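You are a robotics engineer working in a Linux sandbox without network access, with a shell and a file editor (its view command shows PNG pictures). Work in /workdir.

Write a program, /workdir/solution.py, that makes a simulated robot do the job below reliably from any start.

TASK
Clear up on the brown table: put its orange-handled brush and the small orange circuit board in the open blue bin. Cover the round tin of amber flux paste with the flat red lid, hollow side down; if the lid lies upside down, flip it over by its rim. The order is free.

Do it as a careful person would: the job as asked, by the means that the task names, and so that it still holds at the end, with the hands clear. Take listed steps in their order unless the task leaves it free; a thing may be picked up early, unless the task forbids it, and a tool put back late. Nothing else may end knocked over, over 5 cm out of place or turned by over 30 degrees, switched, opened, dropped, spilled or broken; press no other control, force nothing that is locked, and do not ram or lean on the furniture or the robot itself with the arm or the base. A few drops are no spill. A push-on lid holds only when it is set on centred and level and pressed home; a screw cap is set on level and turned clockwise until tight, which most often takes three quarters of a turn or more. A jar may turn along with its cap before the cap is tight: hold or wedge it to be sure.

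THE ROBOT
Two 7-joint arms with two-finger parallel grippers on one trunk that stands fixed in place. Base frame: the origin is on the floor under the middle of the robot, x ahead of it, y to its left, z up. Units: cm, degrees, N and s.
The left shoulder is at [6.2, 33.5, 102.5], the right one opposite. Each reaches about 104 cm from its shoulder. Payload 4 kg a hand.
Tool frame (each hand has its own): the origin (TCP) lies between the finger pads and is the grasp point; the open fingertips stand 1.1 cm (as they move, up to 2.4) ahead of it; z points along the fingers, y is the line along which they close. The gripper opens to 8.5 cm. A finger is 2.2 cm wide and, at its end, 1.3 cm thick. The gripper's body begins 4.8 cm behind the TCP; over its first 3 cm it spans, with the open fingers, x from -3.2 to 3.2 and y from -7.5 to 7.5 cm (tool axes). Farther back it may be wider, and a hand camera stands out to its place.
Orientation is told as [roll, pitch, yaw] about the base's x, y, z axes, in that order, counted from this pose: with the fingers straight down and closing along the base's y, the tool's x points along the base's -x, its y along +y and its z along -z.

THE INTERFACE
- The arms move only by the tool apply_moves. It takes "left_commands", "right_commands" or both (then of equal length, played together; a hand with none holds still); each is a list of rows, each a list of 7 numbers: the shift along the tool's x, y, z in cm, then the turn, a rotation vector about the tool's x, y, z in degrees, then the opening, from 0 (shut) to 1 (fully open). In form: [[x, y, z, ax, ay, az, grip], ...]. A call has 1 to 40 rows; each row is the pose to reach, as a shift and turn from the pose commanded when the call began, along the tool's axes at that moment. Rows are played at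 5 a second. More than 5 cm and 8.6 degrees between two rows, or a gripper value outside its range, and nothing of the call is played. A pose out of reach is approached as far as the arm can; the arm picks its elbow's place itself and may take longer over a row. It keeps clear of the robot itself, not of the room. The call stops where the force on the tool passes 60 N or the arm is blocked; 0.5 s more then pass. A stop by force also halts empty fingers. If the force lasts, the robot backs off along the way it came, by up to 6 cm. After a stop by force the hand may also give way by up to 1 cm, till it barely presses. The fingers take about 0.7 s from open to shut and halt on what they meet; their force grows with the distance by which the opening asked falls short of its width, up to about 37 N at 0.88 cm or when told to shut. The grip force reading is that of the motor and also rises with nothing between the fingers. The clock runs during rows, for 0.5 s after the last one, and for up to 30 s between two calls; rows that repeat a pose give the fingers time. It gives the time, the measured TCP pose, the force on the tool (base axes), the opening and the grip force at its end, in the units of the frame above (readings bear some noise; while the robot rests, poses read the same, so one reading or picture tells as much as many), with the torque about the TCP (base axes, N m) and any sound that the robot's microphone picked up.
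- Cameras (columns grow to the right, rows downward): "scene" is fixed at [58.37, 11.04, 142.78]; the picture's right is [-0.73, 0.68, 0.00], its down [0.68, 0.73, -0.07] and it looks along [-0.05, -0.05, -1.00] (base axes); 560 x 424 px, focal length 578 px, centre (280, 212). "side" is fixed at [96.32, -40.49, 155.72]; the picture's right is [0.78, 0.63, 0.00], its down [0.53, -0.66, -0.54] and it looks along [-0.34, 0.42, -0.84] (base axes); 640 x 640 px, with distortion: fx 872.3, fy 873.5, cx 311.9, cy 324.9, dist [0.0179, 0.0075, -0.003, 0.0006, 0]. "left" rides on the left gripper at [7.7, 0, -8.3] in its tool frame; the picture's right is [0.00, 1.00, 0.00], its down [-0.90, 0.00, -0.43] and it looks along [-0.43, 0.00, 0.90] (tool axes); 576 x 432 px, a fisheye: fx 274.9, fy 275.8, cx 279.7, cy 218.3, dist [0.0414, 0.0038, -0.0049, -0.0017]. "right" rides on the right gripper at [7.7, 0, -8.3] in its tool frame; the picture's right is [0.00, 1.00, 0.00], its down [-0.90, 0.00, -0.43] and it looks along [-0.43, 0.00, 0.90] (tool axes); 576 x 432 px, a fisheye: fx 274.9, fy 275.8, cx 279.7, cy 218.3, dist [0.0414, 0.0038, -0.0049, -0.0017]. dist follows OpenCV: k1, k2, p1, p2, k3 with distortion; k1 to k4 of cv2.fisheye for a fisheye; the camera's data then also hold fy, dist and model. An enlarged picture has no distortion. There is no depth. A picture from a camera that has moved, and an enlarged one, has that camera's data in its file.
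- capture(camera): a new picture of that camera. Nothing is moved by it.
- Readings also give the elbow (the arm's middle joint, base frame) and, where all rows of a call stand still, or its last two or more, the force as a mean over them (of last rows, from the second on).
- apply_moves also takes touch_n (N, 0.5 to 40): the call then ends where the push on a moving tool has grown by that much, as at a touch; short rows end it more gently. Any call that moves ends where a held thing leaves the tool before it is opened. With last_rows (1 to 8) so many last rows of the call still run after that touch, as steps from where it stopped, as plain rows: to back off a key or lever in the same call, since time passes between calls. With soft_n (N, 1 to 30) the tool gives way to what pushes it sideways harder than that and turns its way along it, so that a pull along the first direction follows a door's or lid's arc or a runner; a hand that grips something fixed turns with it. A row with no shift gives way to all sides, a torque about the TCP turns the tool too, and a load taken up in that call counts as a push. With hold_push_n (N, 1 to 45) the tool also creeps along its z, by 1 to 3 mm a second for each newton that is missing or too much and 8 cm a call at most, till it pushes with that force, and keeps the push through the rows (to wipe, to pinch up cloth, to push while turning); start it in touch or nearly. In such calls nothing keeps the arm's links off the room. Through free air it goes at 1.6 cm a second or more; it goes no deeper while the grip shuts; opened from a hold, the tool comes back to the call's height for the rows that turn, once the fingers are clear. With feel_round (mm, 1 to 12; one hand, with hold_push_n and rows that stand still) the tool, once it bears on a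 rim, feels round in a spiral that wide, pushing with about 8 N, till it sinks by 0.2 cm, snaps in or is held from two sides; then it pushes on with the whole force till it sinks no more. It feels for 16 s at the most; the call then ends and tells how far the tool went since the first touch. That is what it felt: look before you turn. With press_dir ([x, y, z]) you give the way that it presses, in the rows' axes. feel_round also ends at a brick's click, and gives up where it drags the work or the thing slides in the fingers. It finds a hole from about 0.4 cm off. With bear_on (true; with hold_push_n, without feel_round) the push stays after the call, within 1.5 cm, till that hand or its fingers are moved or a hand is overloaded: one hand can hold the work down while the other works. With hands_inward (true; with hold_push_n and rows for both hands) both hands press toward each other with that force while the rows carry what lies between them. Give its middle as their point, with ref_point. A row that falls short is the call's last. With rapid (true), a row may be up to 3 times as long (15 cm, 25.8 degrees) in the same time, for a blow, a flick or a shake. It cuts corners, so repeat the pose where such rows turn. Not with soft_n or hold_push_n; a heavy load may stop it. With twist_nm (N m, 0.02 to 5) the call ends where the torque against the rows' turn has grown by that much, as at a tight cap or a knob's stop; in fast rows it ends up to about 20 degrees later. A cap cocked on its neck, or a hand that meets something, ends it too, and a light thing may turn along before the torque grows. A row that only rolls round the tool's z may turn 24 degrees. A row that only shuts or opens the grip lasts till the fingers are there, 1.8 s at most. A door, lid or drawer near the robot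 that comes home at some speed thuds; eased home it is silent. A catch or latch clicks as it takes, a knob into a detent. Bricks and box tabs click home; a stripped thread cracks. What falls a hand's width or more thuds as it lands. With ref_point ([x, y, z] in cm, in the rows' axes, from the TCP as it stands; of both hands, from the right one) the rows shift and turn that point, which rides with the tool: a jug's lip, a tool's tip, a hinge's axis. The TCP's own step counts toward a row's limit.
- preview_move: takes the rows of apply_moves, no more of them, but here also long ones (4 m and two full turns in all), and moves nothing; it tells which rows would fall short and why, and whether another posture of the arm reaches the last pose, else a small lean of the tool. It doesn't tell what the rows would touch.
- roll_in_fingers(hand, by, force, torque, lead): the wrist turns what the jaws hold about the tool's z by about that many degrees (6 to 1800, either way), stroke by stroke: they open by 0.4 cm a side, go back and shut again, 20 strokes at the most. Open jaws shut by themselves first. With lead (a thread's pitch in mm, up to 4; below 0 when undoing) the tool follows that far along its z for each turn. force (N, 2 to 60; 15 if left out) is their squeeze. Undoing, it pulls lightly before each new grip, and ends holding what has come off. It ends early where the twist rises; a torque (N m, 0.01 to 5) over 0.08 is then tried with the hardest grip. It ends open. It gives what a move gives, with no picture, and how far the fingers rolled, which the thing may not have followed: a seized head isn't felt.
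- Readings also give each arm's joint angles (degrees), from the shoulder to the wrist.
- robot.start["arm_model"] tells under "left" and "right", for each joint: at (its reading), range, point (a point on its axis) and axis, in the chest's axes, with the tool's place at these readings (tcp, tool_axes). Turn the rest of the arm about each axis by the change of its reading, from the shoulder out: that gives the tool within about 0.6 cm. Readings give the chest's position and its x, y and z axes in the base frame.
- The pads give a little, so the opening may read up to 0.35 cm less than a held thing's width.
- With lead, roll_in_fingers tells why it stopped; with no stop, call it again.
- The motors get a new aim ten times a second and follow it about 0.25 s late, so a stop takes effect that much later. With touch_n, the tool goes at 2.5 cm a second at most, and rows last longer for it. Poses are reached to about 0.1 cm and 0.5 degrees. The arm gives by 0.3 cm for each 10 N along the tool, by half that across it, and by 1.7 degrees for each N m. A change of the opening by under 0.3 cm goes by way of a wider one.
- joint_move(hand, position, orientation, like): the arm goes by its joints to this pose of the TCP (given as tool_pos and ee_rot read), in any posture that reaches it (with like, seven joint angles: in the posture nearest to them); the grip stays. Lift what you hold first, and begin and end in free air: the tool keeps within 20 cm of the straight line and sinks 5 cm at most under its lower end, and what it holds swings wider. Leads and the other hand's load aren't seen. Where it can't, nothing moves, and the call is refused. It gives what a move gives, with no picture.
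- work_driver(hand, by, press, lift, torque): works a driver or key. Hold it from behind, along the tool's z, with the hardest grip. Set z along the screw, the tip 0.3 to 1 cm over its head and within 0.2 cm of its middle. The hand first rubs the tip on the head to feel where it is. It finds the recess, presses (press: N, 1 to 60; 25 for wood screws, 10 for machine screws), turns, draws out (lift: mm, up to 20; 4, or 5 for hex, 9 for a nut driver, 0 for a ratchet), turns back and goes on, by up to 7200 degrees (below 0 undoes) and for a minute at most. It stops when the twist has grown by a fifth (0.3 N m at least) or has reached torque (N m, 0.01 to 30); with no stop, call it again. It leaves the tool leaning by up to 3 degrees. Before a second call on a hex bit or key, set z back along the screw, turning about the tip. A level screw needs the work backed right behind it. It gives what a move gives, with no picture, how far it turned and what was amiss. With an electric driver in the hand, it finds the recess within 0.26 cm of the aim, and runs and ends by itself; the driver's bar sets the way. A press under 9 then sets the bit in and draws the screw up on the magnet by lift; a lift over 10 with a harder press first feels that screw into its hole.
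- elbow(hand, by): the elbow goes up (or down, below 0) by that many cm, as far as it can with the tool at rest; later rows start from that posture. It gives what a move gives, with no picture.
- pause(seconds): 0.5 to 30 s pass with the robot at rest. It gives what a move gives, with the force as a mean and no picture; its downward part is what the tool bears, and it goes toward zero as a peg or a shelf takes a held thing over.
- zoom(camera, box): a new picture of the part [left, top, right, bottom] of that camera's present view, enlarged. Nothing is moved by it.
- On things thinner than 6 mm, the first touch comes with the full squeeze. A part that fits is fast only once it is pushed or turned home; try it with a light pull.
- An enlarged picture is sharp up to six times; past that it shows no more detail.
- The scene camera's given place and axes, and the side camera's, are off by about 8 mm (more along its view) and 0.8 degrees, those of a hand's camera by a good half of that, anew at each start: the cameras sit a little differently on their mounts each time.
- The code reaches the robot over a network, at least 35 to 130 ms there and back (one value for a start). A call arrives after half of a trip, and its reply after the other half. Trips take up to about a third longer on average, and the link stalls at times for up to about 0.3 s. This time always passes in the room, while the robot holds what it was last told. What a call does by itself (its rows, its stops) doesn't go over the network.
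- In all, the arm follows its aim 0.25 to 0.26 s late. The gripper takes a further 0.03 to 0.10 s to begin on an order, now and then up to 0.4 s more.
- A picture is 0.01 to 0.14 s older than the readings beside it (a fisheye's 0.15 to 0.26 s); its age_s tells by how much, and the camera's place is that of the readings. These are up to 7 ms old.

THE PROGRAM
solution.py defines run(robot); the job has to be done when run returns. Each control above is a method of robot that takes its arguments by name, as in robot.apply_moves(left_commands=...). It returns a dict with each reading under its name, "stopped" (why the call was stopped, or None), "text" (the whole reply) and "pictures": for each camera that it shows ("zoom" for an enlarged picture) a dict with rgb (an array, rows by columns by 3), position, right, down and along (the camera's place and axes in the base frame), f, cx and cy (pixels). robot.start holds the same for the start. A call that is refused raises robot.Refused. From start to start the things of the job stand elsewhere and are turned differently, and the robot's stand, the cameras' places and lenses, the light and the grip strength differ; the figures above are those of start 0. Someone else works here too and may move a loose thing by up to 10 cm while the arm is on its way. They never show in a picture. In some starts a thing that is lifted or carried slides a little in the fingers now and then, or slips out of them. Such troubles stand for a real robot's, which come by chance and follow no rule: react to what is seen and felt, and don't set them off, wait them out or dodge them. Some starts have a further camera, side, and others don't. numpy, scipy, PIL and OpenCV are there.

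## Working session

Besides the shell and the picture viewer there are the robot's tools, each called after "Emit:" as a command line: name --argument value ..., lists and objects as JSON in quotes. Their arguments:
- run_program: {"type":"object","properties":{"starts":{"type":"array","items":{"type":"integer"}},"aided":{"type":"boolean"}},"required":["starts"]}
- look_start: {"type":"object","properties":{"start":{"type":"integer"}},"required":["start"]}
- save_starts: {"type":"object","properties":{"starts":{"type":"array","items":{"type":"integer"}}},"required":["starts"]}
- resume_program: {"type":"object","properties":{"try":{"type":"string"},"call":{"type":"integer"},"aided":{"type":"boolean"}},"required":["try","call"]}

Start 0 reads:
t: 0.0
left_tool_pos: [51.16, 36.56, 76.08]
left_ee_rot: [0.0, 0.0, 0.0]
left_force: [0.7, 0.6, -0.4]
left_ft_torque: [0.0, 0.02, -0.03]
left_grip_width: 8.5
left_grasp_force: 0.0
left_joint angles: [19.2, 46.9, 36.7, 106.1, -41.5, 41.3, -138.6]
left_elbow: [35.48, 23.46, 131.04]
right_tool_pos: [53.05, -11.71, 77.33]
right_ee_rot: [0.0, 0.0, 0.0]
right_force: [-0.1, 0.1, 0.3]
right_ft_torque: [-0.01, -0.02, 0.0]
right_grip_width: 8.54
right_grasp_force: 0.0
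right_joint angles: [11.1, 48.9, -22.1, 90.6, 23.7, 45.1, 136.8]
right_elbow: [36.98, -27.63, 130.73]
chest position: [0.01, 0.0, 102.48]
chest axes: [[1.0, -0.0002, 0.0], [0.0002, 1.0, 0.0], [0.0, 0.0, 1.0]]
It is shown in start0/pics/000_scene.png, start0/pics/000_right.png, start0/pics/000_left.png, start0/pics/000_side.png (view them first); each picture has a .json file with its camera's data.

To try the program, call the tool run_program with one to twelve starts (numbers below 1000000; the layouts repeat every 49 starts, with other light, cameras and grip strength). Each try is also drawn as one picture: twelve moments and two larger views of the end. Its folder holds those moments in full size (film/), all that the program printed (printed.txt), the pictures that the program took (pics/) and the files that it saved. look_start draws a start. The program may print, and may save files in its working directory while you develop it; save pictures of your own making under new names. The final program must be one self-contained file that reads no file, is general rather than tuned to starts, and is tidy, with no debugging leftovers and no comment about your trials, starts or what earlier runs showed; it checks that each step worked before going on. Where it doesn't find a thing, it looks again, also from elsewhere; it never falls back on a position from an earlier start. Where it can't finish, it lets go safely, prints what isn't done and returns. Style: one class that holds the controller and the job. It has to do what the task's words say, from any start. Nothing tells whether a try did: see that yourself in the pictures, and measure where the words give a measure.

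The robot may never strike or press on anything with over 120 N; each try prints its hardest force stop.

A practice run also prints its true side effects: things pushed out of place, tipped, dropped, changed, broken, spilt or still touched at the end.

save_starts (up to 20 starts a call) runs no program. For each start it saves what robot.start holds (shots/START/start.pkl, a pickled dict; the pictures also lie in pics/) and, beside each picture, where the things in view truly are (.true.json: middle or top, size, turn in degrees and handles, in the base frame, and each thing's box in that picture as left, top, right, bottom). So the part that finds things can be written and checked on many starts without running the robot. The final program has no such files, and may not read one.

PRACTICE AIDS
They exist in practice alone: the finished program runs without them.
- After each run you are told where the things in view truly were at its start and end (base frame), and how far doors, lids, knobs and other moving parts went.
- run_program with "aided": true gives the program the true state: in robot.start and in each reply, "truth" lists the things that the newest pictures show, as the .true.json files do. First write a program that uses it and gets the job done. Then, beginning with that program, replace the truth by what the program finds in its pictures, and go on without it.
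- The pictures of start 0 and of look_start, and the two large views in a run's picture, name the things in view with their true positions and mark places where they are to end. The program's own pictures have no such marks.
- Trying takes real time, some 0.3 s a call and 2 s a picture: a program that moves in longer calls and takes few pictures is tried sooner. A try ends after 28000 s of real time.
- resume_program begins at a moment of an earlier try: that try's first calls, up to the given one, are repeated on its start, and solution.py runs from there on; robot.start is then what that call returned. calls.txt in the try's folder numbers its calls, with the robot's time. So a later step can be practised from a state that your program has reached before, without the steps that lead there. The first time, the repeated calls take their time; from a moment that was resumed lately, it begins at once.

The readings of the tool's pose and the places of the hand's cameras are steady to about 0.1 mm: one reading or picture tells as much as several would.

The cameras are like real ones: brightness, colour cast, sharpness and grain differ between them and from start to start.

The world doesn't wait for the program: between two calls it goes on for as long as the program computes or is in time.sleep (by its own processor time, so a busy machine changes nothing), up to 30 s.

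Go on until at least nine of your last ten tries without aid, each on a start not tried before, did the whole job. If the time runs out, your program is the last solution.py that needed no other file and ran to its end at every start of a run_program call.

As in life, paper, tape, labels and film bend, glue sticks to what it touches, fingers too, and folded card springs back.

```bash
cd /workdir; ls -laR . | head -60; cat start0/pics/*.json; nproc; python3 -c "import cv2, numpy, scipy; print(cv2.__version__, numpy.__version__, scipy.__version__)"; pip list 2>/dev/null
```

```text
.:
total 16
drwxr-xr-x  4 agent agent 4096 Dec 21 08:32 .
drwxr-xr-x 22 root  root  4096 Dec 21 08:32 ..
drwxr-xr-x  2 agent agent 4096 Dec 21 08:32 pics
drwxr-xr-x  3 agent agent 4096 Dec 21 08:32 start0

./pics:
total 8
drwxr-xr-x 2 agent agent 4096 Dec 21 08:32 .
drwxr-xr-x 4 agent agent 4096 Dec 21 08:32 ..

./start0:
total 12
drwxr-xr-x 3 agent agent 4096 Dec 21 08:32 .
drwxr-xr-x 4 agent agent 4096 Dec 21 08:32 ..
drwxr-xr-x 2 agent agent 4096 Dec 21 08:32 pics

./start0/pics:
total 1756
drwxr-xr-x 2 agent agent   4096 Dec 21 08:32 .
drwxr-xr-x 3 agent agent   4096 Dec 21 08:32 ..
-rw-r--r-- 1 agent agent    269 Jan  1  1970 000_left.json
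-rw-r--r-- 1 agent agent 381036 Jan  1  1970 000_left.png
-rw-r--r-- 1 agent agent    272 Jan  1  1970 000_right.json
-rw-r--r-- 1 agent agent 341808 Jan  1  1970 000_right.png
-rw-r--r-- 1 agent agent    195 Jan  1  1970 000_scene.json
-rw-r--r-- 1 agent agent 413790 Jan  1  1970 000_scene.png
-rw-r--r-- 1 agent agent    273 Jan  1  1970 000_side.json
-rw-r--r-- 1 agent agent 623060 Jan  1  1970 000_side.png
{"position": [43.49, 36.55, 84.31], "right": [0.0015, 1.0, -0.0011], "down": [0.9023, -0.0009, 0.431], "along": [0.431, -0.0016, -0.9023], "f": 274.9, "cx": 279.7, "cy": 218.3, "fy": 275.8, "dist": [0.0414, 0.0038, -0.0049, -0.0017], "model": "fisheye", "age_s": 0.197}{"position": [45.38, -11.76, 85.55], "right": [0.0015, 1.0, -0.0006], "down": [0.9021, -0.0011, 0.4315], "along": [0.4315, -0.0011, -0.9021], "f": 274.9, "cx": 279.7, "cy": 218.3, "fy": 275.8, "dist": [0.0414, 0.0038, -0.0049, -0.0017], "model": "fisheye", "age_s": 0.182}{"position": [58.37, 11.04, 142.78], "right": [-0.7289, 0.6846, 0.0], "down": [0.683, 0.7272, -0.0684], "along": [-0.0468, -0.0498, -0.9977], "f": 578.4, "cx": 280.0, "cy": 212.0, "age_s": 0.055}{"position": [96.32, -40.49, 155.72], "right": [0.7801, 0.6257, 0.0], "down": [0.5255, -0.6551, -0.5429], "along": [-0.3397, 0.4235, -0.8398], "f": 872.3, "cx": 311.9, "cy": 324.9, "fy": 873.5, "dist": [0.0179, 0.0075, -0.003, 0.0006, 0], "model": "radial", "age_s": 0.058}2
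4.12.0 2.3.5 1.16.1
```

View /workdir/start0/pics/000_scene.png

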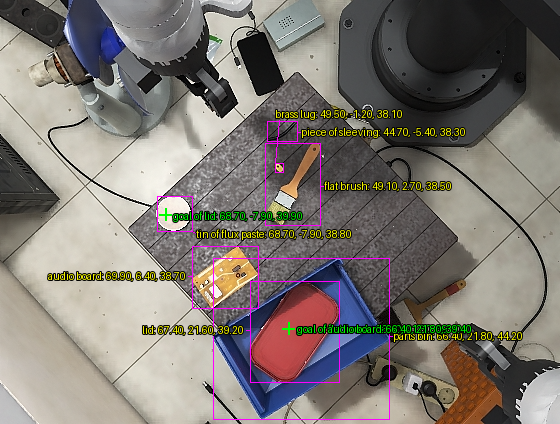

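View /workdir/start0/pics/000_right.png

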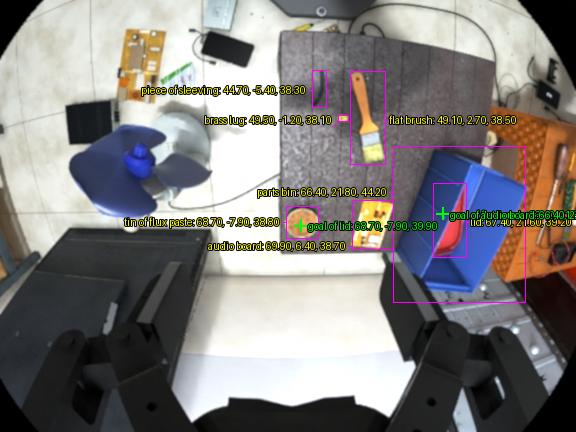

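View /workdir/start0/pics/000_left.png

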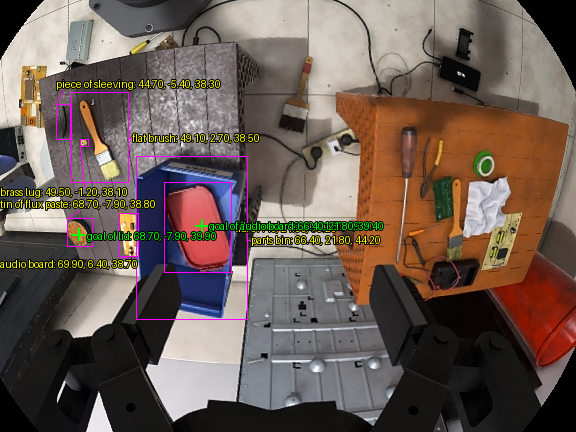

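View /workdir/start0/pics/000_side.png

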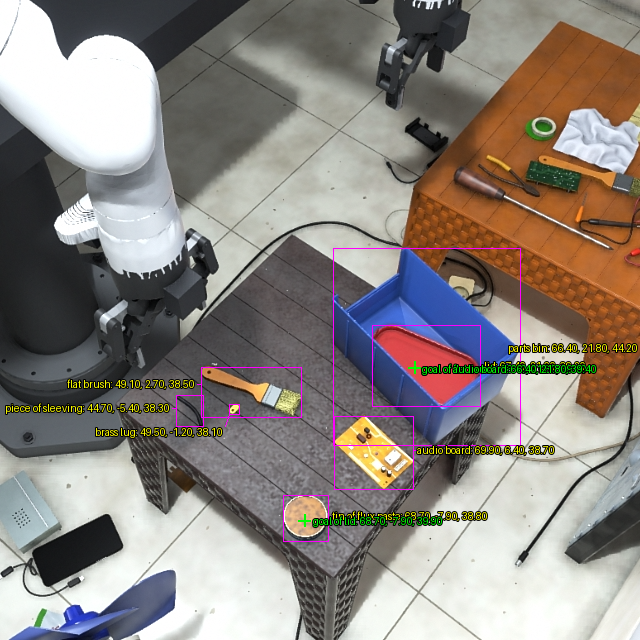

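Emit:
save_starts --starts '[0,1,2,3,4,5,6,7,8,9,10,11,12,13,14,15,16,17,18,19]'

```text
shots/0: start.pkl, pics/000_scene.true.json, pics/000_right.true.json, pics/000_left.true.json, pics/000_side.true.json
shots/1: start.pkl, pics/000_scene.true.json, pics/000_right.true.json, pics/000_left.true.json, pics/000_side.true.json
shots/2: start.pkl, pics/000_scene.true.json, pics/000_right.true.json, pics/000_left.true.json, pics/000_side.true.json
shots/3: start.pkl, pics/000_scene.true.json, pics/000_right.true.json, pics/000_left.true.json, pics/000_side.true.json
shots/4: start.pkl, pics/000_scene.true.json, pics/000_right.true.json, pics/000_left.true.json, pics/000_side.true.json
shots/5: start.pkl, pics/000_scene.true.json, pics/000_right.true.json, pics/000_left.true.json, pics/000_side.true.json
shots/6: start.pkl, pics/000_scene.true.json, pics/000_right.true.json, pics/000_left.true.json, pics/000_side.true.json
shots/7: start.pkl, pics/000_scene.true.json, pics/000_right.true.json, pics/000_left.true.json, pics/000_side.true.json
shots/8: start.pkl, pics/000_scene.true.json, pics/000_right.true.json, pics/000_left.true.json, pics/000_side.true.json
shots/9: start.pkl, pics/000_scene.true.json, pics/000_right.true.json, pics/000_left.true.json, pics/000_side.true.json
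shots/10: start.pkl, pics/000_scene.true.json, pics/000_right.true.json, pics/000_left.true.json, pics/000_side.true.json
shots/11: start.pkl, pics/000_scene.true.json, pics/000_right.true.json, pics/000_left.true.json, pics/000_side.true.json
shots/12: start.pkl, pics/000_scene.true.json, pics/000_right.true.json, pics/000_left.true.json, pics/000_side.true.json
shots/13: start.pkl, pics/000_scene.true.json, pics/000_right.true.json, pics/000_left.true.json, pics/000_side.true.json
shots/14: start.pkl, pics/000_scene.true.json, pics/000_right.true.json, pics/000_left.true.json, pics/000_side.true.json
shots/15: start.pkl, pics/000_scene.true.json, pics/000_right.true.json, pics/000_left.true.json, pics/000_side.true.json
shots/16: start.pkl, pics/000_scene.true.json, pics/000_right.true.json, pics/000_left.true.json, pics/000_side.true.json
shots/17: start.pkl, pics/000_scene.true.json, pics/000_right.true.json, pics/000_left.true.json, pics/000_side.true.json
shots/18: start.pkl, pics/000_scene.true.json, pics/000_right.true.json, pics/000_left.true.json, pics/000_side.true.json
shots/19: start.pkl, pics/000_scene.true.json, pics/000_right.true.json, pics/000_left.true.json, pics/000_side.true.json
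```

```bash
cd /workdir; ls -R shots/0; cat shots/0/pics/000_scene.true.json; echo; python3 -c "
import pickle
s=pickle.load(open('shots/0/start.pkl','rb'))
for k,v in s.items():
    if k=='pictures':
        for c,p in v.items(): print(c,{a:(b if a!='rgb' else b.shape) for a,b in p.items()})
    else: print(k,':',v)
"
```

```text
shots/0:
pics
start.pkl

shots/0/pics:
000_left.json
000_left.png
000_left.true.json
000_right.json
000_right.png
000_right.true.json
000_scene.json
000_scene.png
000_scene.true.json
000_side.json
000_side.png
000_side.true.json
{"time_s": 0.0, "things": [{"name": "flat brush", "centre": [49.1, 2.7, 38.5], "size": [15.7, 3.4, 1.1], "yaw": 16.0, "tilt": 0, "foot_top_z": [37.9, 39.1], "box": [265, 143, 320, 225]}, {"name": "parts bin", "centre": [66.4, 21.8, 44.2], "size": [15.0, 23.5, 12.5], "yaw": -102.0, "tilt": 0, "foot_top_z": [38.0, 50.5], "handles": [[55.2, 24.1, 44.5]], "box": [213, 258, 389, 419]}, {"name": "audio board", "centre": [69.9, 6.4, 38.7], "size": [6.3, 10.2, 1.4], "yaw": 82.0, "tilt": 0, "foot_top_z": [38.0, 39.4], "box": [192, 246, 258, 308]}, {"name": "lid", "centre": [67.4, 21.6, 39.2], "size": [17.0, 9.8, 1.7], "yaw": 12.0, "tilt": 180, "foot_top_z": [38.4, 40.1], "box": [250, 281, 339, 382]}, {"name": "tin of flux paste", "centre": [68.7, -7.9, 38.8], "size": [6.0, 6.0, 1.6], "yaw": 70.0, "tilt": 0, "foot_top_z": [38.0, 39.6], "box": [157, 196, 192, 231]}, {"name": "piece of sleeving", "centre": [44.7, -5.4, 38.3], "corners": [[47.6, -6.4, 38.3], [41.6, -5.1, 38.3], [41.6, -5.1, 38.3], [47.6, -6.4, 38.3]], "top_z": 38.3, "box": [267, 121, 297, 141]}, {"name": "brass lug", "centre": [49.5, -1.2, 38.1], "size": [1.7, 1.0, 0.2], "yaw": -89.0, "tilt": 0, "foot_top_z": [38.0, 38.2], "box": [275, 163, 283, 172]}]}
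stopped : None
text : t: 0.0
left_tool_pos: [51.16, 36.56, 76.08]
left_ee_rot: [0.0, 0.0, 0.0]
left_force: [0.7, 0.6, -0.4]
left_ft_torque: [0.0, 0.02, -0.03]
left_grip_width: 8.5
left_grasp_force: 0.0
left_joint angles: [19.2, 46.9, 36.7, 106.1, -41.5, 41.3, -138.6]
left_elbow: [35.48, 23.46, 131.04]
right_tool_pos: [53.05, -11.71, 77.33]
right_ee_rot: [0.0, 0.0, 0.0]
right_force: [-0.1, 0.1, 0.3]
right_ft_torque: [-0.01, -0.02, 0.0]
right_grip_width: 8.54
right_grasp_force: 0.0
right_joint angles: [11.1, 48.9, -22.1, 90.6, 23.7, 45.1, 136.8]
right_elbow: [36.98, -27.63, 130.73]
chest position: [0.01, 0.0, 102.48]
chest axes: [[1.0, -0.0002, 0.0], [0.0002, 1.0, 0.0], [0.0, 0.0, 1.0]]
t : 0.0
left_tool_pos : [51.16, 36.56, 76.08]
left_ee_rot : [0.0, 0.0, 0.0]
left_force : [0.7, 0.6, -0.4]
left_ft_torque : [0.0, 0.02, -0.03]
left_grip_width : 8.5
left_grasp_force : 0.0
left_joint angles : [19.2, 46.9, 36.7, 106.1, -41.5, 41.3, -138.6]
left_elbow : [35.48, 23.46, 131.04]
right_tool_pos : [53.05, -11.71, 77.33]
right_ee_rot : [0.0, 0.0, 0.0]
right_force : [-0.1, 0.1, 0.3]
right_ft_torque : [-0.01, -0.02, 0.0]
right_grip_width : 8.54
right_grasp_force : 0.0
right_joint angles : [11.1, 48.9, -22.1, 90.6, 23.7, 45.1, 136.8]
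right_elbow : [36.98, -27.63, 130.73]
chest position : [0.01, 0.0, 102.48]
chest axes : [[1.0, -0.0002, 0.0], [0.0002, 1.0, 0.0], [0.0, 0.0, 1.0]]
scene {'position': array([ 58.37,  11.04, 142.78]), 'right': array([-0.7289,  0.6846,  0.    ]), 'down': array([ 0.683 ,  0.7272, -0.0684]), 'along': array([-0.0468, -0.0498, -0.9977]), 'f': 578.4, 'cx': 280.0, 'cy': 212.0, 'age_s': 0.055, 'rgb': (424, 560, 3)}
right {'position': array([ 45.38, -11.76,  85.55]), 'right': array([ 1.5e-03,  1.0e+00, -6.0e-04]), 'down': array([ 0.9021, -0.0011,  0.4315]), 'along': array([ 0.4315, -0.0011, -0.9021]), 'f': 274.9, 'cx': 279.7, 'cy': 218.3, 'fy': 275.8, 'dist': array([ 0.0414,  0.0038, -0.0049, -0.0017]), 'model': 'fisheye', 'age_s': 0.182, 'rgb': (432, 576, 3)}
left {'position': array([43.49, 36.55, 84.31]), 'right': array([ 0.0015,  1.    , -0.0011]), 'down': array([ 9.023e-01, -9.000e-04,  4.310e-01]), 'along': array([ 0.431 , -0.0016, -0.9023]), 'f': 274.9, 'cx': 279.7, 'cy': 218.3, 'fy': 275.8, 'dist': array([ 0.0414,  0.0038, -0.0049, -0.0017]), 'model': 'fisheye', 'age_s': 0.197, 'rgb': (432, 576, 3)}
side {'position': array([ 96.32, -40.49, 155.72]), 'right': array([0.7801, 0.6257, 0.    ]), 'down': array([ 0.5255, -0.6551, -0.5429]), 'along': array([-0.3397,  0.4235, -0.8398]), 'f': 872.3, 'cx': 311.9, 'cy': 324.9, 'fy': 873.5, 'dist': array([ 0.0179,  0.0075, -0.003 ,  0.0006,  0.    ]), 'model': 'radial', 'age_s': 0.058, 'rgb': (640, 640, 3)}
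arm_model : {'left': {'at': [19.19, 46.94, 36.73, 106.06, -41.49, 41.27, -138.56], 'range': [[-175.0, 175.0], [-126.0, 126.0], [-175.0, 175.0], [2.0, 145.0], [-175.0, 175.0], [-117.0, 117.0], [-175.0, 175.0]], 'point': [[6.0, 33.0, -12.84], [6.18, 33.51, 0.0], [20.9, 29.06, 14.36], [35.5, 23.44, 28.45], [45.89, 31.96, 12.5], [51.14, 36.57, 4.54], [51.15, 36.56, -12.2]], 'axis': [[0.0, 0.0, -1.0], [0.3287, 0.9444, 0.0], [0.69, -0.2402, 0.6828], [-0.1222, 0.8912, 0.4369], [0.4947, 0.4363, -0.7516], [-0.6616, 0.7499, -0.0001], [0.0001, 0.0, -1.0]], 'slides': [False, False, False, False, False, False, False], 'tcp': [51.15, 36.56, -26.41], 'tool_axes': [[-1.0, 0.0003, -0.0001], [0.0003, 1.0, 0.0], [0.0001, 0.0, -1.0]]}, 'right': {'at': [11.05, 48.94, -22.13, 90.65, 23.66, 45.06, 136.79], 'range': [[-175.0, 175.0], [-126.0, 126.0], [-175.0, 175.0], [2.0, 145.0], [-175.0, 175.0], [-117.0, 117.0], [-175.0, 175.0]], 'point': [[6.0, -33.0, -12.84], [6.1, -33.53, 0.0], [21.79, -31.11, 13.82], [37.1, -27.52, 27.82], [47.59, -16.87, 13.29], [53.05, -11.72, 5.81], [53.05, -11.71, -10.93]], 'axis': [[0.0, 0.0, 1.0], [-0.1917, 0.9815, 0.0], [-0.74, -0.1445, -0.6569], [-0.4204, 0.8617, 0.2841], [-0.5166, -0.4847, 0.7058], [-0.6844, 0.7291, -0.0002], [-0.0007, -0.0003, 1.0]], 'slides': [False, False, False, False, False, False, False], 'tcp': [53.06, -11.7, -25.14], 'tool_axes': [[-1.0, 0.0003, -0.0007], [0.0003, 1.0, 0.0003], [0.0007, 0.0003, -1.0]]}}
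```

Emit:
save_starts --starts '[20,21,22,23,24,25,26,27,28,29,30,31,32,33,34,35,36,37,38,39]'

```text
shots/20: start.pkl, pics/000_scene.true.json, pics/000_right.true.json, pics/000_left.true.json, pics/000_side.true.json
shots/21: start.pkl, pics/000_scene.true.json, pics/000_right.true.json, pics/000_left.true.json, pics/000_side.true.json
shots/22: start.pkl, pics/000_scene.true.json, pics/000_right.true.json, pics/000_left.true.json, pics/000_side.true.json
shots/23: start.pkl, pics/000_scene.true.json, pics/000_right.true.json, pics/000_left.true.json, pics/000_side.true.json
shots/24: start.pkl, pics/000_scene.true.json, pics/000_right.true.json, pics/000_left.true.json, pics/000_side.true.json
shots/25: start.pkl, pics/000_scene.true.json, pics/000_right.true.json, pics/000_left.true.json, pics/000_side.true.json
shots/26: start.pkl, pics/000_scene.true.json, pics/000_right.true.json, pics/000_left.true.json, pics/000_side.true.json
shots/27: start.pkl, pics/000_scene.true.json, pics/000_right.true.json, pics/000_left.true.json, pics/000_side.true.json
shots/28: start.pkl, pics/000_scene.true.json, pics/000_right.true.json, pics/000_left.true.json, pics/000_side.true.json
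shots/29: start.pkl, pics/000_scene.true.json, pics/000_right.true.json, pics/000_left.true.json, pics/000_side.true.json
shots/30: start.pkl, pics/000_scene.true.json, pics/000_right.true.json, pics/000_left.true.json, pics/000_side.true.json
shots/31: start.pkl, pics/000_scene.true.json, pics/000_right.true.json, pics/000_left.true.json, pics/000_side.true.json
shots/32: start.pkl, pics/000_scene.true.json, pics/000_right.true.json, pics/000_left.true.json, pics/000_side.true.json
shots/33: start.pkl, pics/000_scene.true.json, pics/000_right.true.json, pics/000_left.true.json, pics/000_side.true.json
shots/34: start.pkl, pics/000_scene.true.json, pics/000_right.true.json, pics/000_left.true.json, pics/000_side.true.json
shots/35: start.pkl, pics/000_scene.true.json, pics/000_right.true.json, pics/000_left.true.json, pics/000_side.true.json
shots/36: start.pkl, pics/000_scene.true.json, pics/000_right.true.json, pics/000_left.true.json, pics/000_side.true.json
shots/37: start.pkl, pics/000_scene.true.json, pics/000_right.true.json, pics/000_left.true.json, pics/000_side.true.json
shots/38: start.pkl, pics/000_scene.true.json, pics/000_right.true.json, pics/000_left.true.json, pics/000_side.true.json
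shots/39: start.pkl, pics/000_scene.true.json, pics/000_right.true.json, pics/000_left.true.json, pics/000_side.true.json
```

```bash
cd /workdir; cat > tab.py <<'E'
import json,glob,pickle,sys,os
for s in sorted(int(x) for x in os.listdir('shots')):
    if len(sys.argv)>1 and str(s) not in sys.argv[1:]: continue
    T={}
    for f in glob.glob(f'shots/{s}/pics/*.true.json'):
        for t in json.load(open(f))['things']: T[t['name']]=t
    st=pickle.load(open(f'shots/{s}/start.pkl','rb'))
    print(s, list(st['pictures']), st['left_tool_pos'], st['right_tool_pos'], st['chest position'])
    for n in sorted(T):
        t=T[n]
        print('    ',n,t['centre'],t.get('size'),t.get('yaw'),t.get('tilt'),t.get('foot_top_z'))
E
python3 tab.py 0 1 2 3 4 5 6 7 8 9 10 11 12 13 14 15
```

```text
0 ['scene', 'right', 'left', 'side'] [51.16, 36.56, 76.08] [53.05, -11.71, 77.33] [0.01, 0.0, 102.48]
     audio board [69.9, 6.4, 38.7] [6.3, 10.2, 1.4] 82.0 0 [38.0, 39.4]
     brass lug [49.5, -1.2, 38.1] [1.7, 1.0, 0.2] -89.0 0 [38.0, 38.2]
     flat brush [49.1, 2.7, 38.5] [15.7, 3.4, 1.1] 16.0 0 [37.9, 39.1]
     lid [67.4, 21.6, 39.2] [17.0, 9.8, 1.7] 12.0 180 [38.4, 40.1]
     parts bin [66.4, 21.8, 44.2] [15.0, 23.5, 12.5] -102.0 0 [38.0, 50.5]
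     piece of sleeving [44.7, -5.4, 38.3] None None None None
     tin of flux paste [68.7, -7.9, 38.8] [6.0, 6.0, 1.6] 70.0 0 [38.0, 39.6]
1 ['scene', 'right', 'left', 'side'] [47.4, 26.56, 71.79] [50.05, -21.2, 77.44] [0.0, 0.01, 102.47]
     audio board [44.6, 13.1, 38.7] [6.3, 10.2, 1.4] 5.0 0 [38.0, 39.4]
     brass lug [49.5, -6.2, 38.1] [1.7, 1.0, 0.2] -89.0 0 [38.0, 38.2]
     fan rotor [56.3, -43.0, 39.4] None None None None
     flat brush [49.1, -2.3, 38.5] [15.7, 3.4, 1.1] 16.0 0 [37.9, 39.1]
     lid [59.3, 12.5, 52.3] [17.0, 9.8, 1.7] -90.0 0 [51.5, 53.2]
     parts bin [66.8, 10.4, 44.2] [15.0, 23.5, 12.5] -176.0 0 [38.0, 50.5]
     piece of sleeving [44.7, -10.4, 38.3] None None None None
     screw [42.2, -2.4, 38.3] [1.0, 0.7, 0.7] -170.0 12 [37.8, 38.7]
     tin of flux paste [55.3, -11.4, 38.8] [6.0, 6.0, 1.6] 7.0 0 [38.0, 39.6]
2 ['scene', 'right', 'left', 'side'] [48.15, 25.18, 71.99] [51.67, -16.9, 78.79] [0.02, -0.02, 102.46]
     audio board [55.1, -2.5, 38.7] [6.3, 10.2, 1.4] -89.0 0 [38.0, 39.4]
     brass lug [49.5, -1.2, 38.1] [1.7, 1.0, 0.2] -89.0 0 [38.0, 38.2]
     brown table [55.9, 9.1, 19.0] [43.4, 43.3, 38.0] -90.0 0 [0.0, 38.0]
     fan rotor [56.3, -38.0, 39.4] None None None None
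     flat brush [49.1, 2.7, 38.5] [15.7, 3.4, 1.1] 16.0 0 [37.9, 39.1]
     lid [51.1, 17.5, 38.8] [17.0, 9.8, 1.7] -90.0 180 [38.0, 39.7]
     parts bin [68.5, 17.5, 44.2] [15.0, 23.5, 12.5] 0.0 0 [38.0, 50.5]
     piece of sleeving [44.7, -5.4, 38.3] None None None None
     tin of flux paste [65.5, -0.3, 38.8] [6.0, 6.0, 1.6] 111.0 0 [38.0, 39.6]
3 ['scene', 'right', 'left', 'side'] [48.22, 25.07, 75.95] [58.45, -13.84, 73.73] [-0.01, -0.01, 102.47]
     audio board [59.1, -7.6, 38.7] [6.3, 10.2, 1.4] -99.0 0 [38.0, 39.4]
     brass lug [54.5, -1.2, 38.1] [1.7, 1.0, 0.2] -89.0 0 [38.0, 38.2]
     fan rotor [61.3, -38.0, 39.4] None None None None
     flat brush [54.1, 2.7, 38.5] [15.7, 3.4, 1.1] 16.0 0 [37.9, 39.1]
     lid [63.5, 18.5, 46.5] [17.0, 9.8, 1.7] -99.0 55 [39.0, 53.9]
     parts bin [67.1, 21.4, 44.2] [15.0, 23.5, 12.5] 81.0 0 [38.0, 50.5]
     piece of sleeving [49.7, -5.4, 38.3] None None None None
     screw [47.2, 2.6, 38.3] [1.0, 0.7, 0.7] -170.0 12 [37.8, 38.7]
     tin of flux paste [69.5, -2.6, 38.8] [6.0, 6.0, 1.6] 84.0 0 [38.0, 39.6]
4 ['scene', 'right', 'left', 'side'] [53.29, 24.5, 76.54] [51.01, -18.79, 77.38] [-0.01, 0.01, 102.49]
     audio board [53.8, 11.5, 38.7] [6.3, 10.2, 1.4] 137.0 0 [38.0, 39.4]
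     brass lug [54.5, -6.2, 38.1] [1.7, 1.0, 0.2] -89.0 0 [38.0, 38.2]
     flat brush [54.1, -2.3, 38.5] [15.7, 3.4, 1.1] 16.0 0 [37.9, 39.1]
     lid [56.4, 12.3, 39.8] [17.0, 9.8, 1.7] -92.0 173 [37.8, 41.7]
     parts bin [73.5, 12.5, 44.2] [15.0, 23.5, 12.5] 0.0 0 [38.0, 50.5]
     piece of sleeving [49.7, -10.4, 38.3] None None None None
     screw [47.2, -2.4, 38.3] [1.0, 0.7, 0.7] -170.0 12 [37.8, 38.7]
     tin of flux paste [77.8, -7.2, 38.8] [6.0, 6.0, 1.6] -19.0 0 [38.0, 39.6]
5 ['scene', 'right', 'left', 'side'] [55.83, 36.61, 78.67] [52.84, -12.76, 82.17] [-0.01, -0.0, 102.5]
     audio board [55.6, 21.3, 38.7] [6.3, 10.2, 1.4] -18.0 0 [38.0, 39.4]
     flat brush [54.1, 2.7, 38.5] [15.7, 3.4, 1.1] 16.0 0 [37.9, 39.1]
     lid [56.1, 17.5, 39.5] [17.0, 9.8, 1.7] -89.0 173 [37.9, 41.1]
     parts bin [73.5, 17.5, 44.2] [15.0, 23.5, 12.5] 0.0 0 [38.0, 50.5]
     piece of sleeving [49.7, -5.4, 38.3] None None None None
     tin of flux paste [77.9, -4.6, 38.8] [6.0, 6.0, 1.6] -13.0 0 [38.0, 39.6]
6 ['scene', 'right', 'left', 'side'] [50.89, 28.97, 79.89] [51.92, -16.1, 72.23] [-0.01, 0.0, 102.5]
     audio board [55.1, -7.5, 38.7] [6.3, 10.2, 1.4] -89.0 0 [38.0, 39.4]
     brass lug [49.5, -6.2, 38.1] [1.7, 1.0, 0.2] -89.0 0 [38.0, 38.2]
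     fan rotor [56.3, -43.0, 39.4] None None None None
     flat brush [49.1, -2.3, 38.5] [15.7, 3.4, 1.1] 16.0 0 [37.9, 39.1]
     lid [59.0, 12.7, 51.8] [17.0, 9.8, 1.7] -90.0 4 [50.3, 53.3]
     parts bin [64.3, 13.7, 44.2] [15.0, 23.5, 12.5] 107.0 0 [38.0, 50.5]
     piece of sleeving [44.7, -10.4, 38.3] None None None None
     screw [42.2, -2.4, 38.3] [1.0, 0.7, 0.7] -170.0 12 [37.8, 38.7]
     tin of flux paste [68.9, -4.9, 38.8] [6.0, 6.0, 1.6] -74.0 0 [38.0, 39.6]
7 ['scene', 'right', 'left', 'side'] [58.63, 19.86, 79.72] [47.28, -26.81, 72.26] [0.0, 0.02, 102.47]
     audio board [77.8, -18.8, 38.7] [6.3, 10.2, 1.4] 82.0 0 [38.0, 39.4]
     brass lug [54.5, -11.2, 38.1] [1.7, 1.0, 0.2] -89.0 0 [38.0, 38.2]
     fan rotor [61.3, -48.0, 39.4] None None None None
     flat brush [54.1, -7.3, 38.5] [15.7, 3.4, 1.1] 16.0 0 [37.9, 39.1]
     lid [54.5, 7.3, 39.9] [17.0, 9.8, 1.7] -112.0 171 [37.8, 41.9]
     parts bin [74.6, 9.3, 44.2] [15.0, 23.5, 12.5] 169.0 0 [38.0, 50.5]
     piece of sleeving [49.7, -15.4, 38.3] None None None None
     tin of flux paste [55.8, 1.9, 38.8] [6.0, 6.0, 1.6] -29.0 0 [38.0, 39.6]
8 ['scene', 'right', 'left', 'side'] [48.9, 23.69, 78.46] [51.31, -18.01, 79.91] [0.0, -0.01, 102.48]
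     audio board [55.1, -12.5, 38.7] [6.3, 10.2, 1.4] -89.0 0 [38.0, 39.4]
     brass lug [49.5, -11.2, 38.1] [1.7, 1.0, 0.2] -89.0 0 [38.0, 38.2]
     flat brush [49.1, -7.3, 38.5] [15.7, 3.4, 1.1] 16.0 0 [37.9, 39.1]
     lid [49.9, 10.0, 39.8] [17.0, 9.8, 1.7] -74.0 173 [37.8, 41.9]
     parts bin [69.8, 9.0, 44.2] [15.0, 23.5, 12.5] -170.0 0 [38.0, 50.5]
     piece of sleeving [44.7, -15.4, 38.3] None None None None
     screw [42.2, -7.4, 38.3] [1.0, 0.7, 0.7] -170.0 12 [37.8, 38.7]
     tin of flux paste [53.3, 4.6, 38.8] [6.0, 6.0, 1.6] -53.0 0 [38.0, 39.6]
9 ['scene', 'right', 'left', 'side'] [49.58, 22.23, 78.87] [53.21, -11.05, 75.79] [0.02, -0.02, 102.48]
     audio board [39.5, 11.6, 38.7] [6.3, 10.2, 1.4] 147.0 0 [38.0, 39.4]
     brass lug [49.5, -6.2, 38.1] [1.7, 1.0, 0.2] -89.0 0 [38.0, 38.2]
     flat brush [49.1, -2.3, 38.5] [15.7, 3.4, 1.1] 16.0 0 [37.9, 39.1]
     lid [58.4, 13.5, 46.7] [17.0, 9.8, 1.7] -99.0 61 [38.9, 54.5]
     parts bin [64.7, 16.7, 44.2] [15.0, 23.5, 12.5] -99.0 0 [38.0, 50.5]
     piece of sleeving [44.7, -10.4, 38.3] None None None None
     screw [42.2, -2.4, 38.3] [1.0, 0.7, 0.7] -170.0 12 [37.8, 38.7]
     tin of flux paste [70.1, -4.7, 38.8] [6.0, 6.0, 1.6] -111.0 0 [38.0, 39.6]
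10 ['scene', 'right', 'left', 'side'] [49.31, 22.86, 80.27] [50.17, -20.92, 75.11] [-0.0, -0.01, 102.47]
     audio board [59.7, -12.3, 38.7] [6.3, 10.2, 1.4] -108.0 0 [38.0, 39.4]
     brass lug [54.5, -6.2, 38.1] [1.7, 1.0, 0.2] -89.0 0 [38.0, 38.2]
     fan rotor [61.3, -43.0, 39.4] None None None None
     flat brush [54.1, -2.3, 38.5] [15.7, 3.4, 1.1] 16.0 0 [37.9, 39.1]
     lid [54.7, 8.7, 39.1] [17.0, 9.8, 1.7] -90.0 178 [38.0, 40.3]
     parts bin [71.6, 16.0, 44.2] [15.0, 23.5, 12.5] 173.0 0 [38.0, 50.5]
     piece of sleeving [49.7, -10.4, 38.3] None None None None
     tin of flux paste [75.7, -13.9, 38.8] [6.0, 6.0, 1.6] -117.0 0 [38.0, 39.6]
11 ['scene', 'right', 'left', 'side'] [49.19, 23.11, 75.72] [50.47, -20.14, 77.38] [0.0, 0.01, 102.49]
     audio board [55.1, -7.5, 38.7] [6.3, 10.2, 1.4] -89.0 0 [38.0, 39.4]
     brass lug [49.5, -6.2, 38.1] [1.7, 1.0, 0.2] -89.0 0 [38.0, 38.2]
     fan rotor [56.3, -43.0, 39.4] None None None None
     flat brush [49.1, -2.3, 38.5] [15.7, 3.4, 1.1] 16.0 0 [37.9, 39.1]
     lid [59.8, 13.4, 47.0] [17.0, 9.8, 1.7] -90.0 60 [38.5, 55.4]
     parts bin [54.4, 15.8, 44.2] [15.0, 23.5, 12.5] -69.0 0 [38.0, 50.5]
     piece of sleeving [44.7, -10.4, 38.3] None None None None
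     screw [42.2, -2.4, 38.3] [1.0, 0.7, 0.7] -170.0 12 [37.8, 38.7]
     tin of flux paste [71.3, -12.4, 38.8] [6.0, 6.0, 1.6] 90.0 0 [38.0, 39.6]
12 ['scene', 'right', 'left', 'side'] [47.57, 26.29, 78.44] [55.47, -18.99, 78.02] [-0.01, 0.0, 102.48]
     audio board [55.1, -2.5, 38.7] [6.3, 10.2, 1.4] -89.0 0 [38.0, 39.4]
     brass lug [49.5, -1.2, 38.1] [1.7, 1.0, 0.2] -89.0 0 [38.0, 38.2]
     fan rotor [56.3, -38.0, 39.4] None None None None
     flat brush [49.1, 2.7, 38.5] [15.7, 3.4, 1.1] 16.0 0 [37.9, 39.1]
     lid [51.1, 17.5, 38.8] [17.0, 9.8, 1.7] -90.0 180 [38.0, 39.7]
     parts bin [68.5, 17.5, 44.2] [15.0, 23.5, 12.5] 0.0 0 [38.0, 50.5]
     piece of sleeving [44.7, -5.4, 38.3] None None None None
     tin of flux paste [68.5, -0.4, 38.8] [6.0, 6.0, 1.6] -173.0 0 [38.0, 39.6]
13 ['scene', 'right', 'left', 'side'] [50.12, 28.39, 80.81] [52.07, -15.5, 71.97] [-0.01, 0.01, 102.49]
     audio board [55.1, -7.5, 38.7] [6.3, 10.2, 1.4] -89.0 0 [38.0, 39.4]
     brass lug [49.5, -6.2, 38.1] [1.7, 1.0, 0.2] -89.0 0 [38.0, 38.2]
     fan rotor [56.3, -43.0, 39.4] None None None None
     flat brush [49.1, -2.3, 38.5] [15.7, 3.4, 1.1] 16.0 0 [37.9, 39.1]
     lid [59.6, 12.2, 51.2] [17.0, 9.8, 1.7] -93.0 11 [48.6, 53.7]
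     parts bin [52.0, 17.6, 44.2] [15.0, 23.5, 12.5] -104.0 0 [38.0, 50.5]
     piece of sleeving [44.7, -10.4, 38.3] None None None None
     screw [42.2, -2.4, 38.3] [1.0, 0.7, 0.7] -170.0 12 [37.8, 38.7]
     tin of flux paste [70.0, -5.1, 38.8] [6.0, 6.0, 1.6] -126.0 0 [38.0, 39.6]
14 ['scene', 'right', 'left', 'side'] [49.14, 23.19, 73.02] [50.47, -20.19, 77.39] [0.0, 0.01, 102.49]
     audio board [60.4, -13.8, 38.7] [6.3, 10.2, 1.4] -84.0 0 [38.0, 39.4]
     brass lug [49.5, -6.2, 38.1] [1.7, 1.0, 0.2] -89.0 0 [38.0, 38.2]
     fan rotor [56.3, -43.0, 39.4] None None None None
     flat brush [49.1, -2.3, 38.5] [15.7, 3.4, 1.1] 16.0 0 [37.9, 39.1]
     lid [65.1, 15.5, 39.2] [17.0, 9.8, 1.7] -35.0 180 [38.4, 40.1]
     parts bin [63.2, 16.7, 44.2] [15.0, 23.5, 12.5] -116.0 0 [38.0, 50.5]
     piece of sleeving [44.7, -10.4, 38.3] None None None None
     tin of flux paste [66.8, -4.5, 38.8] [6.0, 6.0, 1.6] 76.0 0 [38.0, 39.6]
15 ['scene', 'right', 'left', 'side'] [48.79, 23.93, 79.69] [58.61, -16.3, 72.79] [-0.0, 0.01, 102.49]
     audio board [61.7, 9.2, 38.7] [6.3, 10.2, 1.4] 58.0 0 [38.0, 39.4]
     brass lug [59.5, -6.2, 38.1] [1.7, 1.0, 0.2] -89.0 0 [38.0, 38.2]
     fan rotor [66.3, -43.0, 39.4] None None None None
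     flat brush [59.1, -2.3, 38.5] [15.7, 3.4, 1.1] 16.0 0 [37.9, 39.1]
     lid [62.6, 11.0, 39.5] [17.0, 9.8, 1.7] -73.0 175 [37.8, 41.2]
     parts bin [78.5, 12.5, 44.2] [15.0, 23.5, 12.5] 0.0 0 [38.0, 50.5]
     piece of sleeving [54.7, -10.4, 38.3] None None None None
     screw [52.2, -2.3, 38.3] [1.0, 0.7, 0.7] -170.0 12 [37.8, 38.7]
     tin of flux paste [67.7, -14.3, 38.8] [6.0, 6.0, 1.6] -171.0 0 [38.0, 39.6]
```

Emit:
save_starts --starts '[40,41,42,43,44,45,46,47,48,49,50,51,52,53,54,55,56,57,58,59]'

```text
shots/40: start.pkl, pics/000_scene.true.json, pics/000_right.true.json, pics/000_left.true.json, pics/000_side.true.json
shots/41: start.pkl, pics/000_scene.true.json, pics/000_right.true.json, pics/000_left.true.json, pics/000_side.true.json
shots/42: start.pkl, pics/000_scene.true.json, pics/000_right.true.json, pics/000_left.true.json, pics/000_side.true.json
shots/43: start.pkl, pics/000_scene.true.json, pics/000_right.true.json, pics/000_left.true.json, pics/000_side.true.json
shots/44: start.pkl, pics/000_scene.true.json, pics/000_right.true.json, pics/000_left.true.json, pics/000_side.true.json
shots/45: start.pkl, pics/000_scene.true.json, pics/000_right.true.json, pics/000_left.true.json, pics/000_side.true.json
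shots/46: start.pkl, pics/000_scene.true.json, pics/000_right.true.json, pics/000_left.true.json, pics/000_side.true.json
shots/47: start.pkl, pics/000_scene.true.json, pics/000_right.true.json, pics/000_left.true.json, pics/000_side.true.json
shots/48: start.pkl, pics/000_scene.true.json, pics/000_right.true.json, pics/000_left.true.json, pics/000_side.true.json
shots/49: start.pkl, pics/000_scene.true.json, pics/000_right.true.json, pics/000_left.true.json, pics/000_side.true.json
shots/50: start.pkl, pics/000_scene.true.json, pics/000_right.true.json, pics/000_left.true.json, pics/000_side.true.json
shots/51: start.pkl, pics/000_scene.true.json, pics/000_right.true.json, pics/000_left.true.json, pics/000_side.true.json
shots/52: start.pkl, pics/000_scene.true.json, pics/000_right.true.json, pics/000_left.true.json, pics/000_side.true.json
shots/53: start.pkl, pics/000_scene.true.json, pics/000_right.true.json, pics/000_left.true.json, pics/000_side.true.json
shots/54: start.pkl, pics/000_scene.true.json, pics/000_right.true.json, pics/000_left.true.json, pics/000_side.true.json
shots/55: start.pkl, pics/000_scene.true.json, pics/000_right.true.json, pics/000_left.true.json, pics/000_side.true.json
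shots/56: start.pkl, pics/000_scene.true.json, pics/000_right.true.json, pics/000_left.true.json, pics/000_side.true.json
shots/57: start.pkl, pics/000_scene.true.json, pics/000_right.true.json, pics/000_left.true.json, pics/000_side.true.json
shots/58: start.pkl, pics/000_scene.true.json, pics/000_right.true.json, pics/000_left.true.json, pics/000_side.true.json
shots/59: start.pkl, pics/000_scene.true.json, pics/000_right.true.json, pics/000_left.true.json, pics/000_side.true.json
```

```bash
cd /workdir; cat > tab2.py <<'E'
import json,glob,pickle,sys,os
def truth(s):
    T={}
    for f in glob.glob(f'shots/{s}/pics/*.true.json'):
        for t in json.load(open(f))['things']: T[t['name']]=t
    return T
if __name__=='__main__':
  for s in sorted(int(x) for x in os.listdir('shots')):
    if len(sys.argv)>1 and str(s) not in sys.argv[1:]: continue
    T=truth(s)
    st=pickle.load(open(f'shots/{s}/start.pkl','rb'))
    o=f"{s:3d} {'S' if 'side' in st['pictures'] else '-'}"
    for n,k in (('lid','L'),('parts bin','B'),('audio board','A'),('tin of flux paste','T'),('flat brush','R')):
        t=T.get(n)
        if t is None: o+=f' {k}:none'; continue
        c=t['centre']
        o+=f" {k}:{c[0]:.0f},{c[1]:.0f}"
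        if k=='L' or t['tilt']>0: o+=f",{c[2]:.1f}"
        if k!='T': o+=f" y{t['yaw']:.0f}"
        if k=='L' or t['tilt']>0: o+=f" t{t['tilt']}"
    print(o)
E
python3 tab2.py
```

```text
  0 S L:67,22,39.2 y12 t180 B:66,22 y-102 A:70,6 y82 T:69,-8 R:49,3 y16
  1 S L:59,12,52.3 y-90 t0 B:67,10 y-176 A:45,13 y5 T:55,-11 R:49,-2 y16
  2 S L:51,18,38.8 y-90 t180 B:68,18 y0 A:55,-2 y-89 T:66,-0 R:49,3 y16
  3 S L:64,18,46.5 y-99 t55 B:67,21 y81 A:59,-8 y-99 T:70,-3 R:54,3 y16
  4 S L:56,12,39.8 y-92 t173 B:74,12 y0 A:54,12 y137 T:78,-7 R:54,-2 y16
  5 S L:56,18,39.5 y-89 t173 B:74,18 y0 A:56,21 y-18 T:78,-5 R:54,3 y16
  6 S L:59,13,51.8 y-90 t4 B:64,14 y107 A:55,-8 y-89 T:69,-5 R:49,-2 y16
  7 S L:54,7,39.9 y-112 t171 B:75,9 y169 A:78,-19 y82 T:56,2 R:54,-7 y16
  8 S L:50,10,39.8 y-74 t173 B:70,9 y-170 A:55,-12 y-89 T:53,5 R:49,-7 y16
  9 S L:58,14,46.7 y-99 t61 B:65,17 y-99 A:40,12 y147 T:70,-5 R:49,-2 y16
 10 S L:55,9,39.1 y-90 t178 B:72,16 y173 A:60,-12 y-108 T:76,-14 R:54,-2 y16
 11 S L:60,13,47.0 y-90 t60 B:54,16 y-69 A:55,-8 y-89 T:71,-12 R:49,-2 y16
 12 S L:51,18,38.8 y-90 t180 B:68,18 y0 A:55,-2 y-89 T:68,-0 R:49,3 y16
 13 S L:60,12,51.2 y-93 t11 B:52,18 y-104 A:55,-8 y-89 T:70,-5 R:49,-2 y16
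 14 S L:65,16,39.2 y-35 t180 B:63,17 y-116 A:60,-14 y-84 T:67,-4 R:49,-2 y16
 15 S L:63,11,39.5 y-73 t175 B:78,12 y0 A:62,9 y58 T:68,-14 R:59,-2 y16
 16 S L:50,6,39.7 y-86 t173 B:71,8 y177 A:48,4 y172 T:64,-11 R:49,-7 y16
 17 S L:59,13,46.1 y-92 t50 B:66,15 y-92 A:46,12 y67 T:72,-11 R:49,-2 y16
 18 S L:60,7,45.6 y-90 t44 B:62,6 y89 A:55,-12 y-89 T:67,-19 R:49,-7 y16
 19 S L:59,12,51.3 y-90 t0 B:65,12 y89 A:55,-8 y-89 T:73,-8 R:49,-2 y16
 20 S L:54,18,39.4 y-114 t175 B:74,18 y0 A:59,13 y-75 T:69,-2 R:54,3 y16
 21 S L:59,13,46.6 y-87 t53 B:58,16 y-107 A:60,-14 y101 T:70,-10 R:49,-2 y16
 22 S L:59,18,46.6 y-81 t53 B:62,20 y69 A:62,-2 y-180 T:73,-6 R:49,3 y16
 23 S L:60,9,46.1 y-82 t49 B:63,11 y-82 A:54,-17 y97 T:68,-6 R:49,-7 y16
 24 S L:60,20,44.9 y93 t136 B:55,19 y93 A:56,-13 y-85 T:68,-2 R:49,-2 y16
 25 S L:56,19,39.9 y-101 t173 B:74,18 y0 A:47,17 y70 T:60,12 R:54,3 y16
 26 S L:59,12,51.3 y-90 t0 B:66,15 y88 A:55,-8 y-89 T:70,-11 R:49,-2 y16
 27 S L:59,8,51.8 y-90 t4 B:65,9 y108 A:55,-12 y-89 T:68,-16 R:49,-7 y16
 28 S L:58,19,46.7 y-106 t60 B:64,21 y74 A:41,14 y-153 T:63,-5 R:49,3 y16
 29 S L:52,13,39.6 y-90 t173 B:68,12 y0 A:51,9 y-85 T:65,-6 R:49,-2 y16
 30 S L:53,21,39.6 y-85 t174 B:69,14 y5 A:51,19 y12 T:66,-5 R:49,3 y16
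 31 S L:68,18,39.2 y149 t180 B:70,18 y87 A:60,-8 y-89 T:74,-4 R:54,-2 y16
 32 S L:61,7,46.5 y-63 t58 B:61,11 y64 A:55,-12 y-89 T:71,-18 R:49,-7 y16
 33 S L:51,12,39.5 y-91 t175 B:68,12 y0 A:50,15 y-133 T:69,-7 R:49,-2 y16
 34 S L:59,12,51.0 y-90 t11 B:67,18 y92 A:55,-8 y-89 T:64,2 R:49,-2 y16
 35 S L:56,13,39.4 y-92 t173 B:74,12 y0 A:58,10 y178 T:71,-7 R:54,-2 y16
 36 S L:58,7,46.0 y-83 t51 B:67,18 y87 A:58,-13 y5 T:68,-1 R:49,-2 y16
 37 S L:59,12,46.7 y-82 t55 B:58,17 y69 A:55,-13 y-104 T:74,-10 R:49,-2 y16
 38 S L:65,13,46.4 y-90 t51 B:58,14 y-76 A:60,-8 y-89 T:78,8 R:54,-2 y16
 39 S L:59,12,51.3 y-90 t0 B:53,15 y-68 A:70,-4 y79 T:68,-13 R:49,-2 y16
 40 S L:58,14,46.2 y-104 t51 B:56,17 y76 A:55,-8 y-89 T:72,-8 R:49,-2 y16
 41 S L:73,15,38.8 y-86 t180 B:56,22 y-180 A:60,-2 y-89 T:75,-5 R:54,3 y16
 42 S L:60,13,46.3 y-82 t52 B:63,16 y98 A:55,-8 y-89 T:72,-3 R:49,-2 y16
 43 S L:60,12,50.9 y-93 t15 B:48,14 y-71 A:66,-3 y-84 T:70,13 R:49,-2 y16
 44 S L:56,12,38.8 y-90 t180 B:74,12 y0 A:60,-13 y95 T:74,-10 R:54,-2 y16
 45 S L:54,17,39.8 y-89 t173 B:69,13 y-172 A:55,-8 y-89 T:56,11 R:49,-2 y16
 46 S L:59,12,51.7 y-90 t4 B:63,16 y-70 A:56,-13 y-74 T:74,-8 R:49,-2 y16
 47 S L:59,12,51.5 y-90 t10 B:66,16 y-69 A:59,-12 y94 T:70,-11 R:49,-2 y16
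 48 S L:59,8,52.3 y-90 t0 B:66,10 y-64 A:55,-12 y-89 T:66,-15 R:49,-7 y16
 49 S L:67,22,39.2 y12 t180 B:66,22 y-102 A:70,6 y82 T:69,-8 R:49,3 y16
 50 S L:59,12,52.3 y-90 t0 B:67,10 y-176 A:45,13 y5 T:55,-11 R:49,-2 y16
 51 S L:51,18,38.8 y-90 t180 B:68,18 y0 A:55,-2 y-89 T:66,-0 R:49,3 y16
 52 S L:64,18,46.5 y-99 t55 B:67,21 y81 A:59,-8 y-99 T:70,-3 R:54,3 y16
 53 S L:56,12,39.8 y-92 t173 B:74,12 y0 A:54,12 y137 T:78,-7 R:54,-2 y16
 54 S L:56,18,39.5 y-89 t173 B:74,18 y0 A:56,21 y-18 T:78,-5 R:54,3 y16
 55 S L:59,13,51.8 y-90 t4 B:64,14 y107 A:55,-8 y-89 T:69,-5 R:49,-2 y16
 56 S L:54,7,39.9 y-112 t171 B:75,9 y169 A:78,-19 y82 T:56,2 R:54,-7 y16
 57 S L:50,10,39.8 y-74 t173 B:70,9 y-170 A:55,-12 y-89 T:53,5 R:49,-7 y16
 58 S L:58,14,46.7 y-99 t61 B:65,17 y-99 A:40,12 y147 T:70,-5 R:49,-2 y16
 59 S L:55,9,39.1 y-90 t178 B:72,16 y173 A:60,-12 y-108 T:76,-14 R:54,-2 y16
```

```bash
cd /workdir; cat > sheet.py <<'E'
import sys,pickle,cv2,numpy as np
def sheet(starts,cam,out,cols=4,crop=None,scale=1):
    ims=[]
    for s in starts:
        st=pickle.load(open(f'shots/{s}/start.pkl','rb'))
        im=st['pictures'][cam]['rgb'][:,:,::-1].copy()
        if crop: im=im[crop[1]:crop[3],crop[0]:crop[2]].copy()
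        im=cv2.resize(im,None,fx=scale,fy=scale,interpolation=cv2.INTER_CUBIC)
        cv2.putText(im,str(s),(5,25),0,0.9,(0,255,0),2)
        ims.append(im)
    while len(ims)%cols: ims.append(ims[0]*0)
    cv2.imwrite(out,np.vstack([np.hstack(ims[i:i+cols]) for i in range(0,len(ims),cols)]))
if __name__=='__main__':
    sheet(range(0,16),'side','v1.png',crop=(100,180,600,640))
    sheet(range(16,32),'side','v2.png',crop=(100,180,600,640))
    sheet(range(32,48),'side','v3.png',crop=(100,180,600,640))
    sheet(range(0,16),'scene','v4.png',crop=(60,0,560,424))
E
python3 sheet.py
```

```text
(no output)
```

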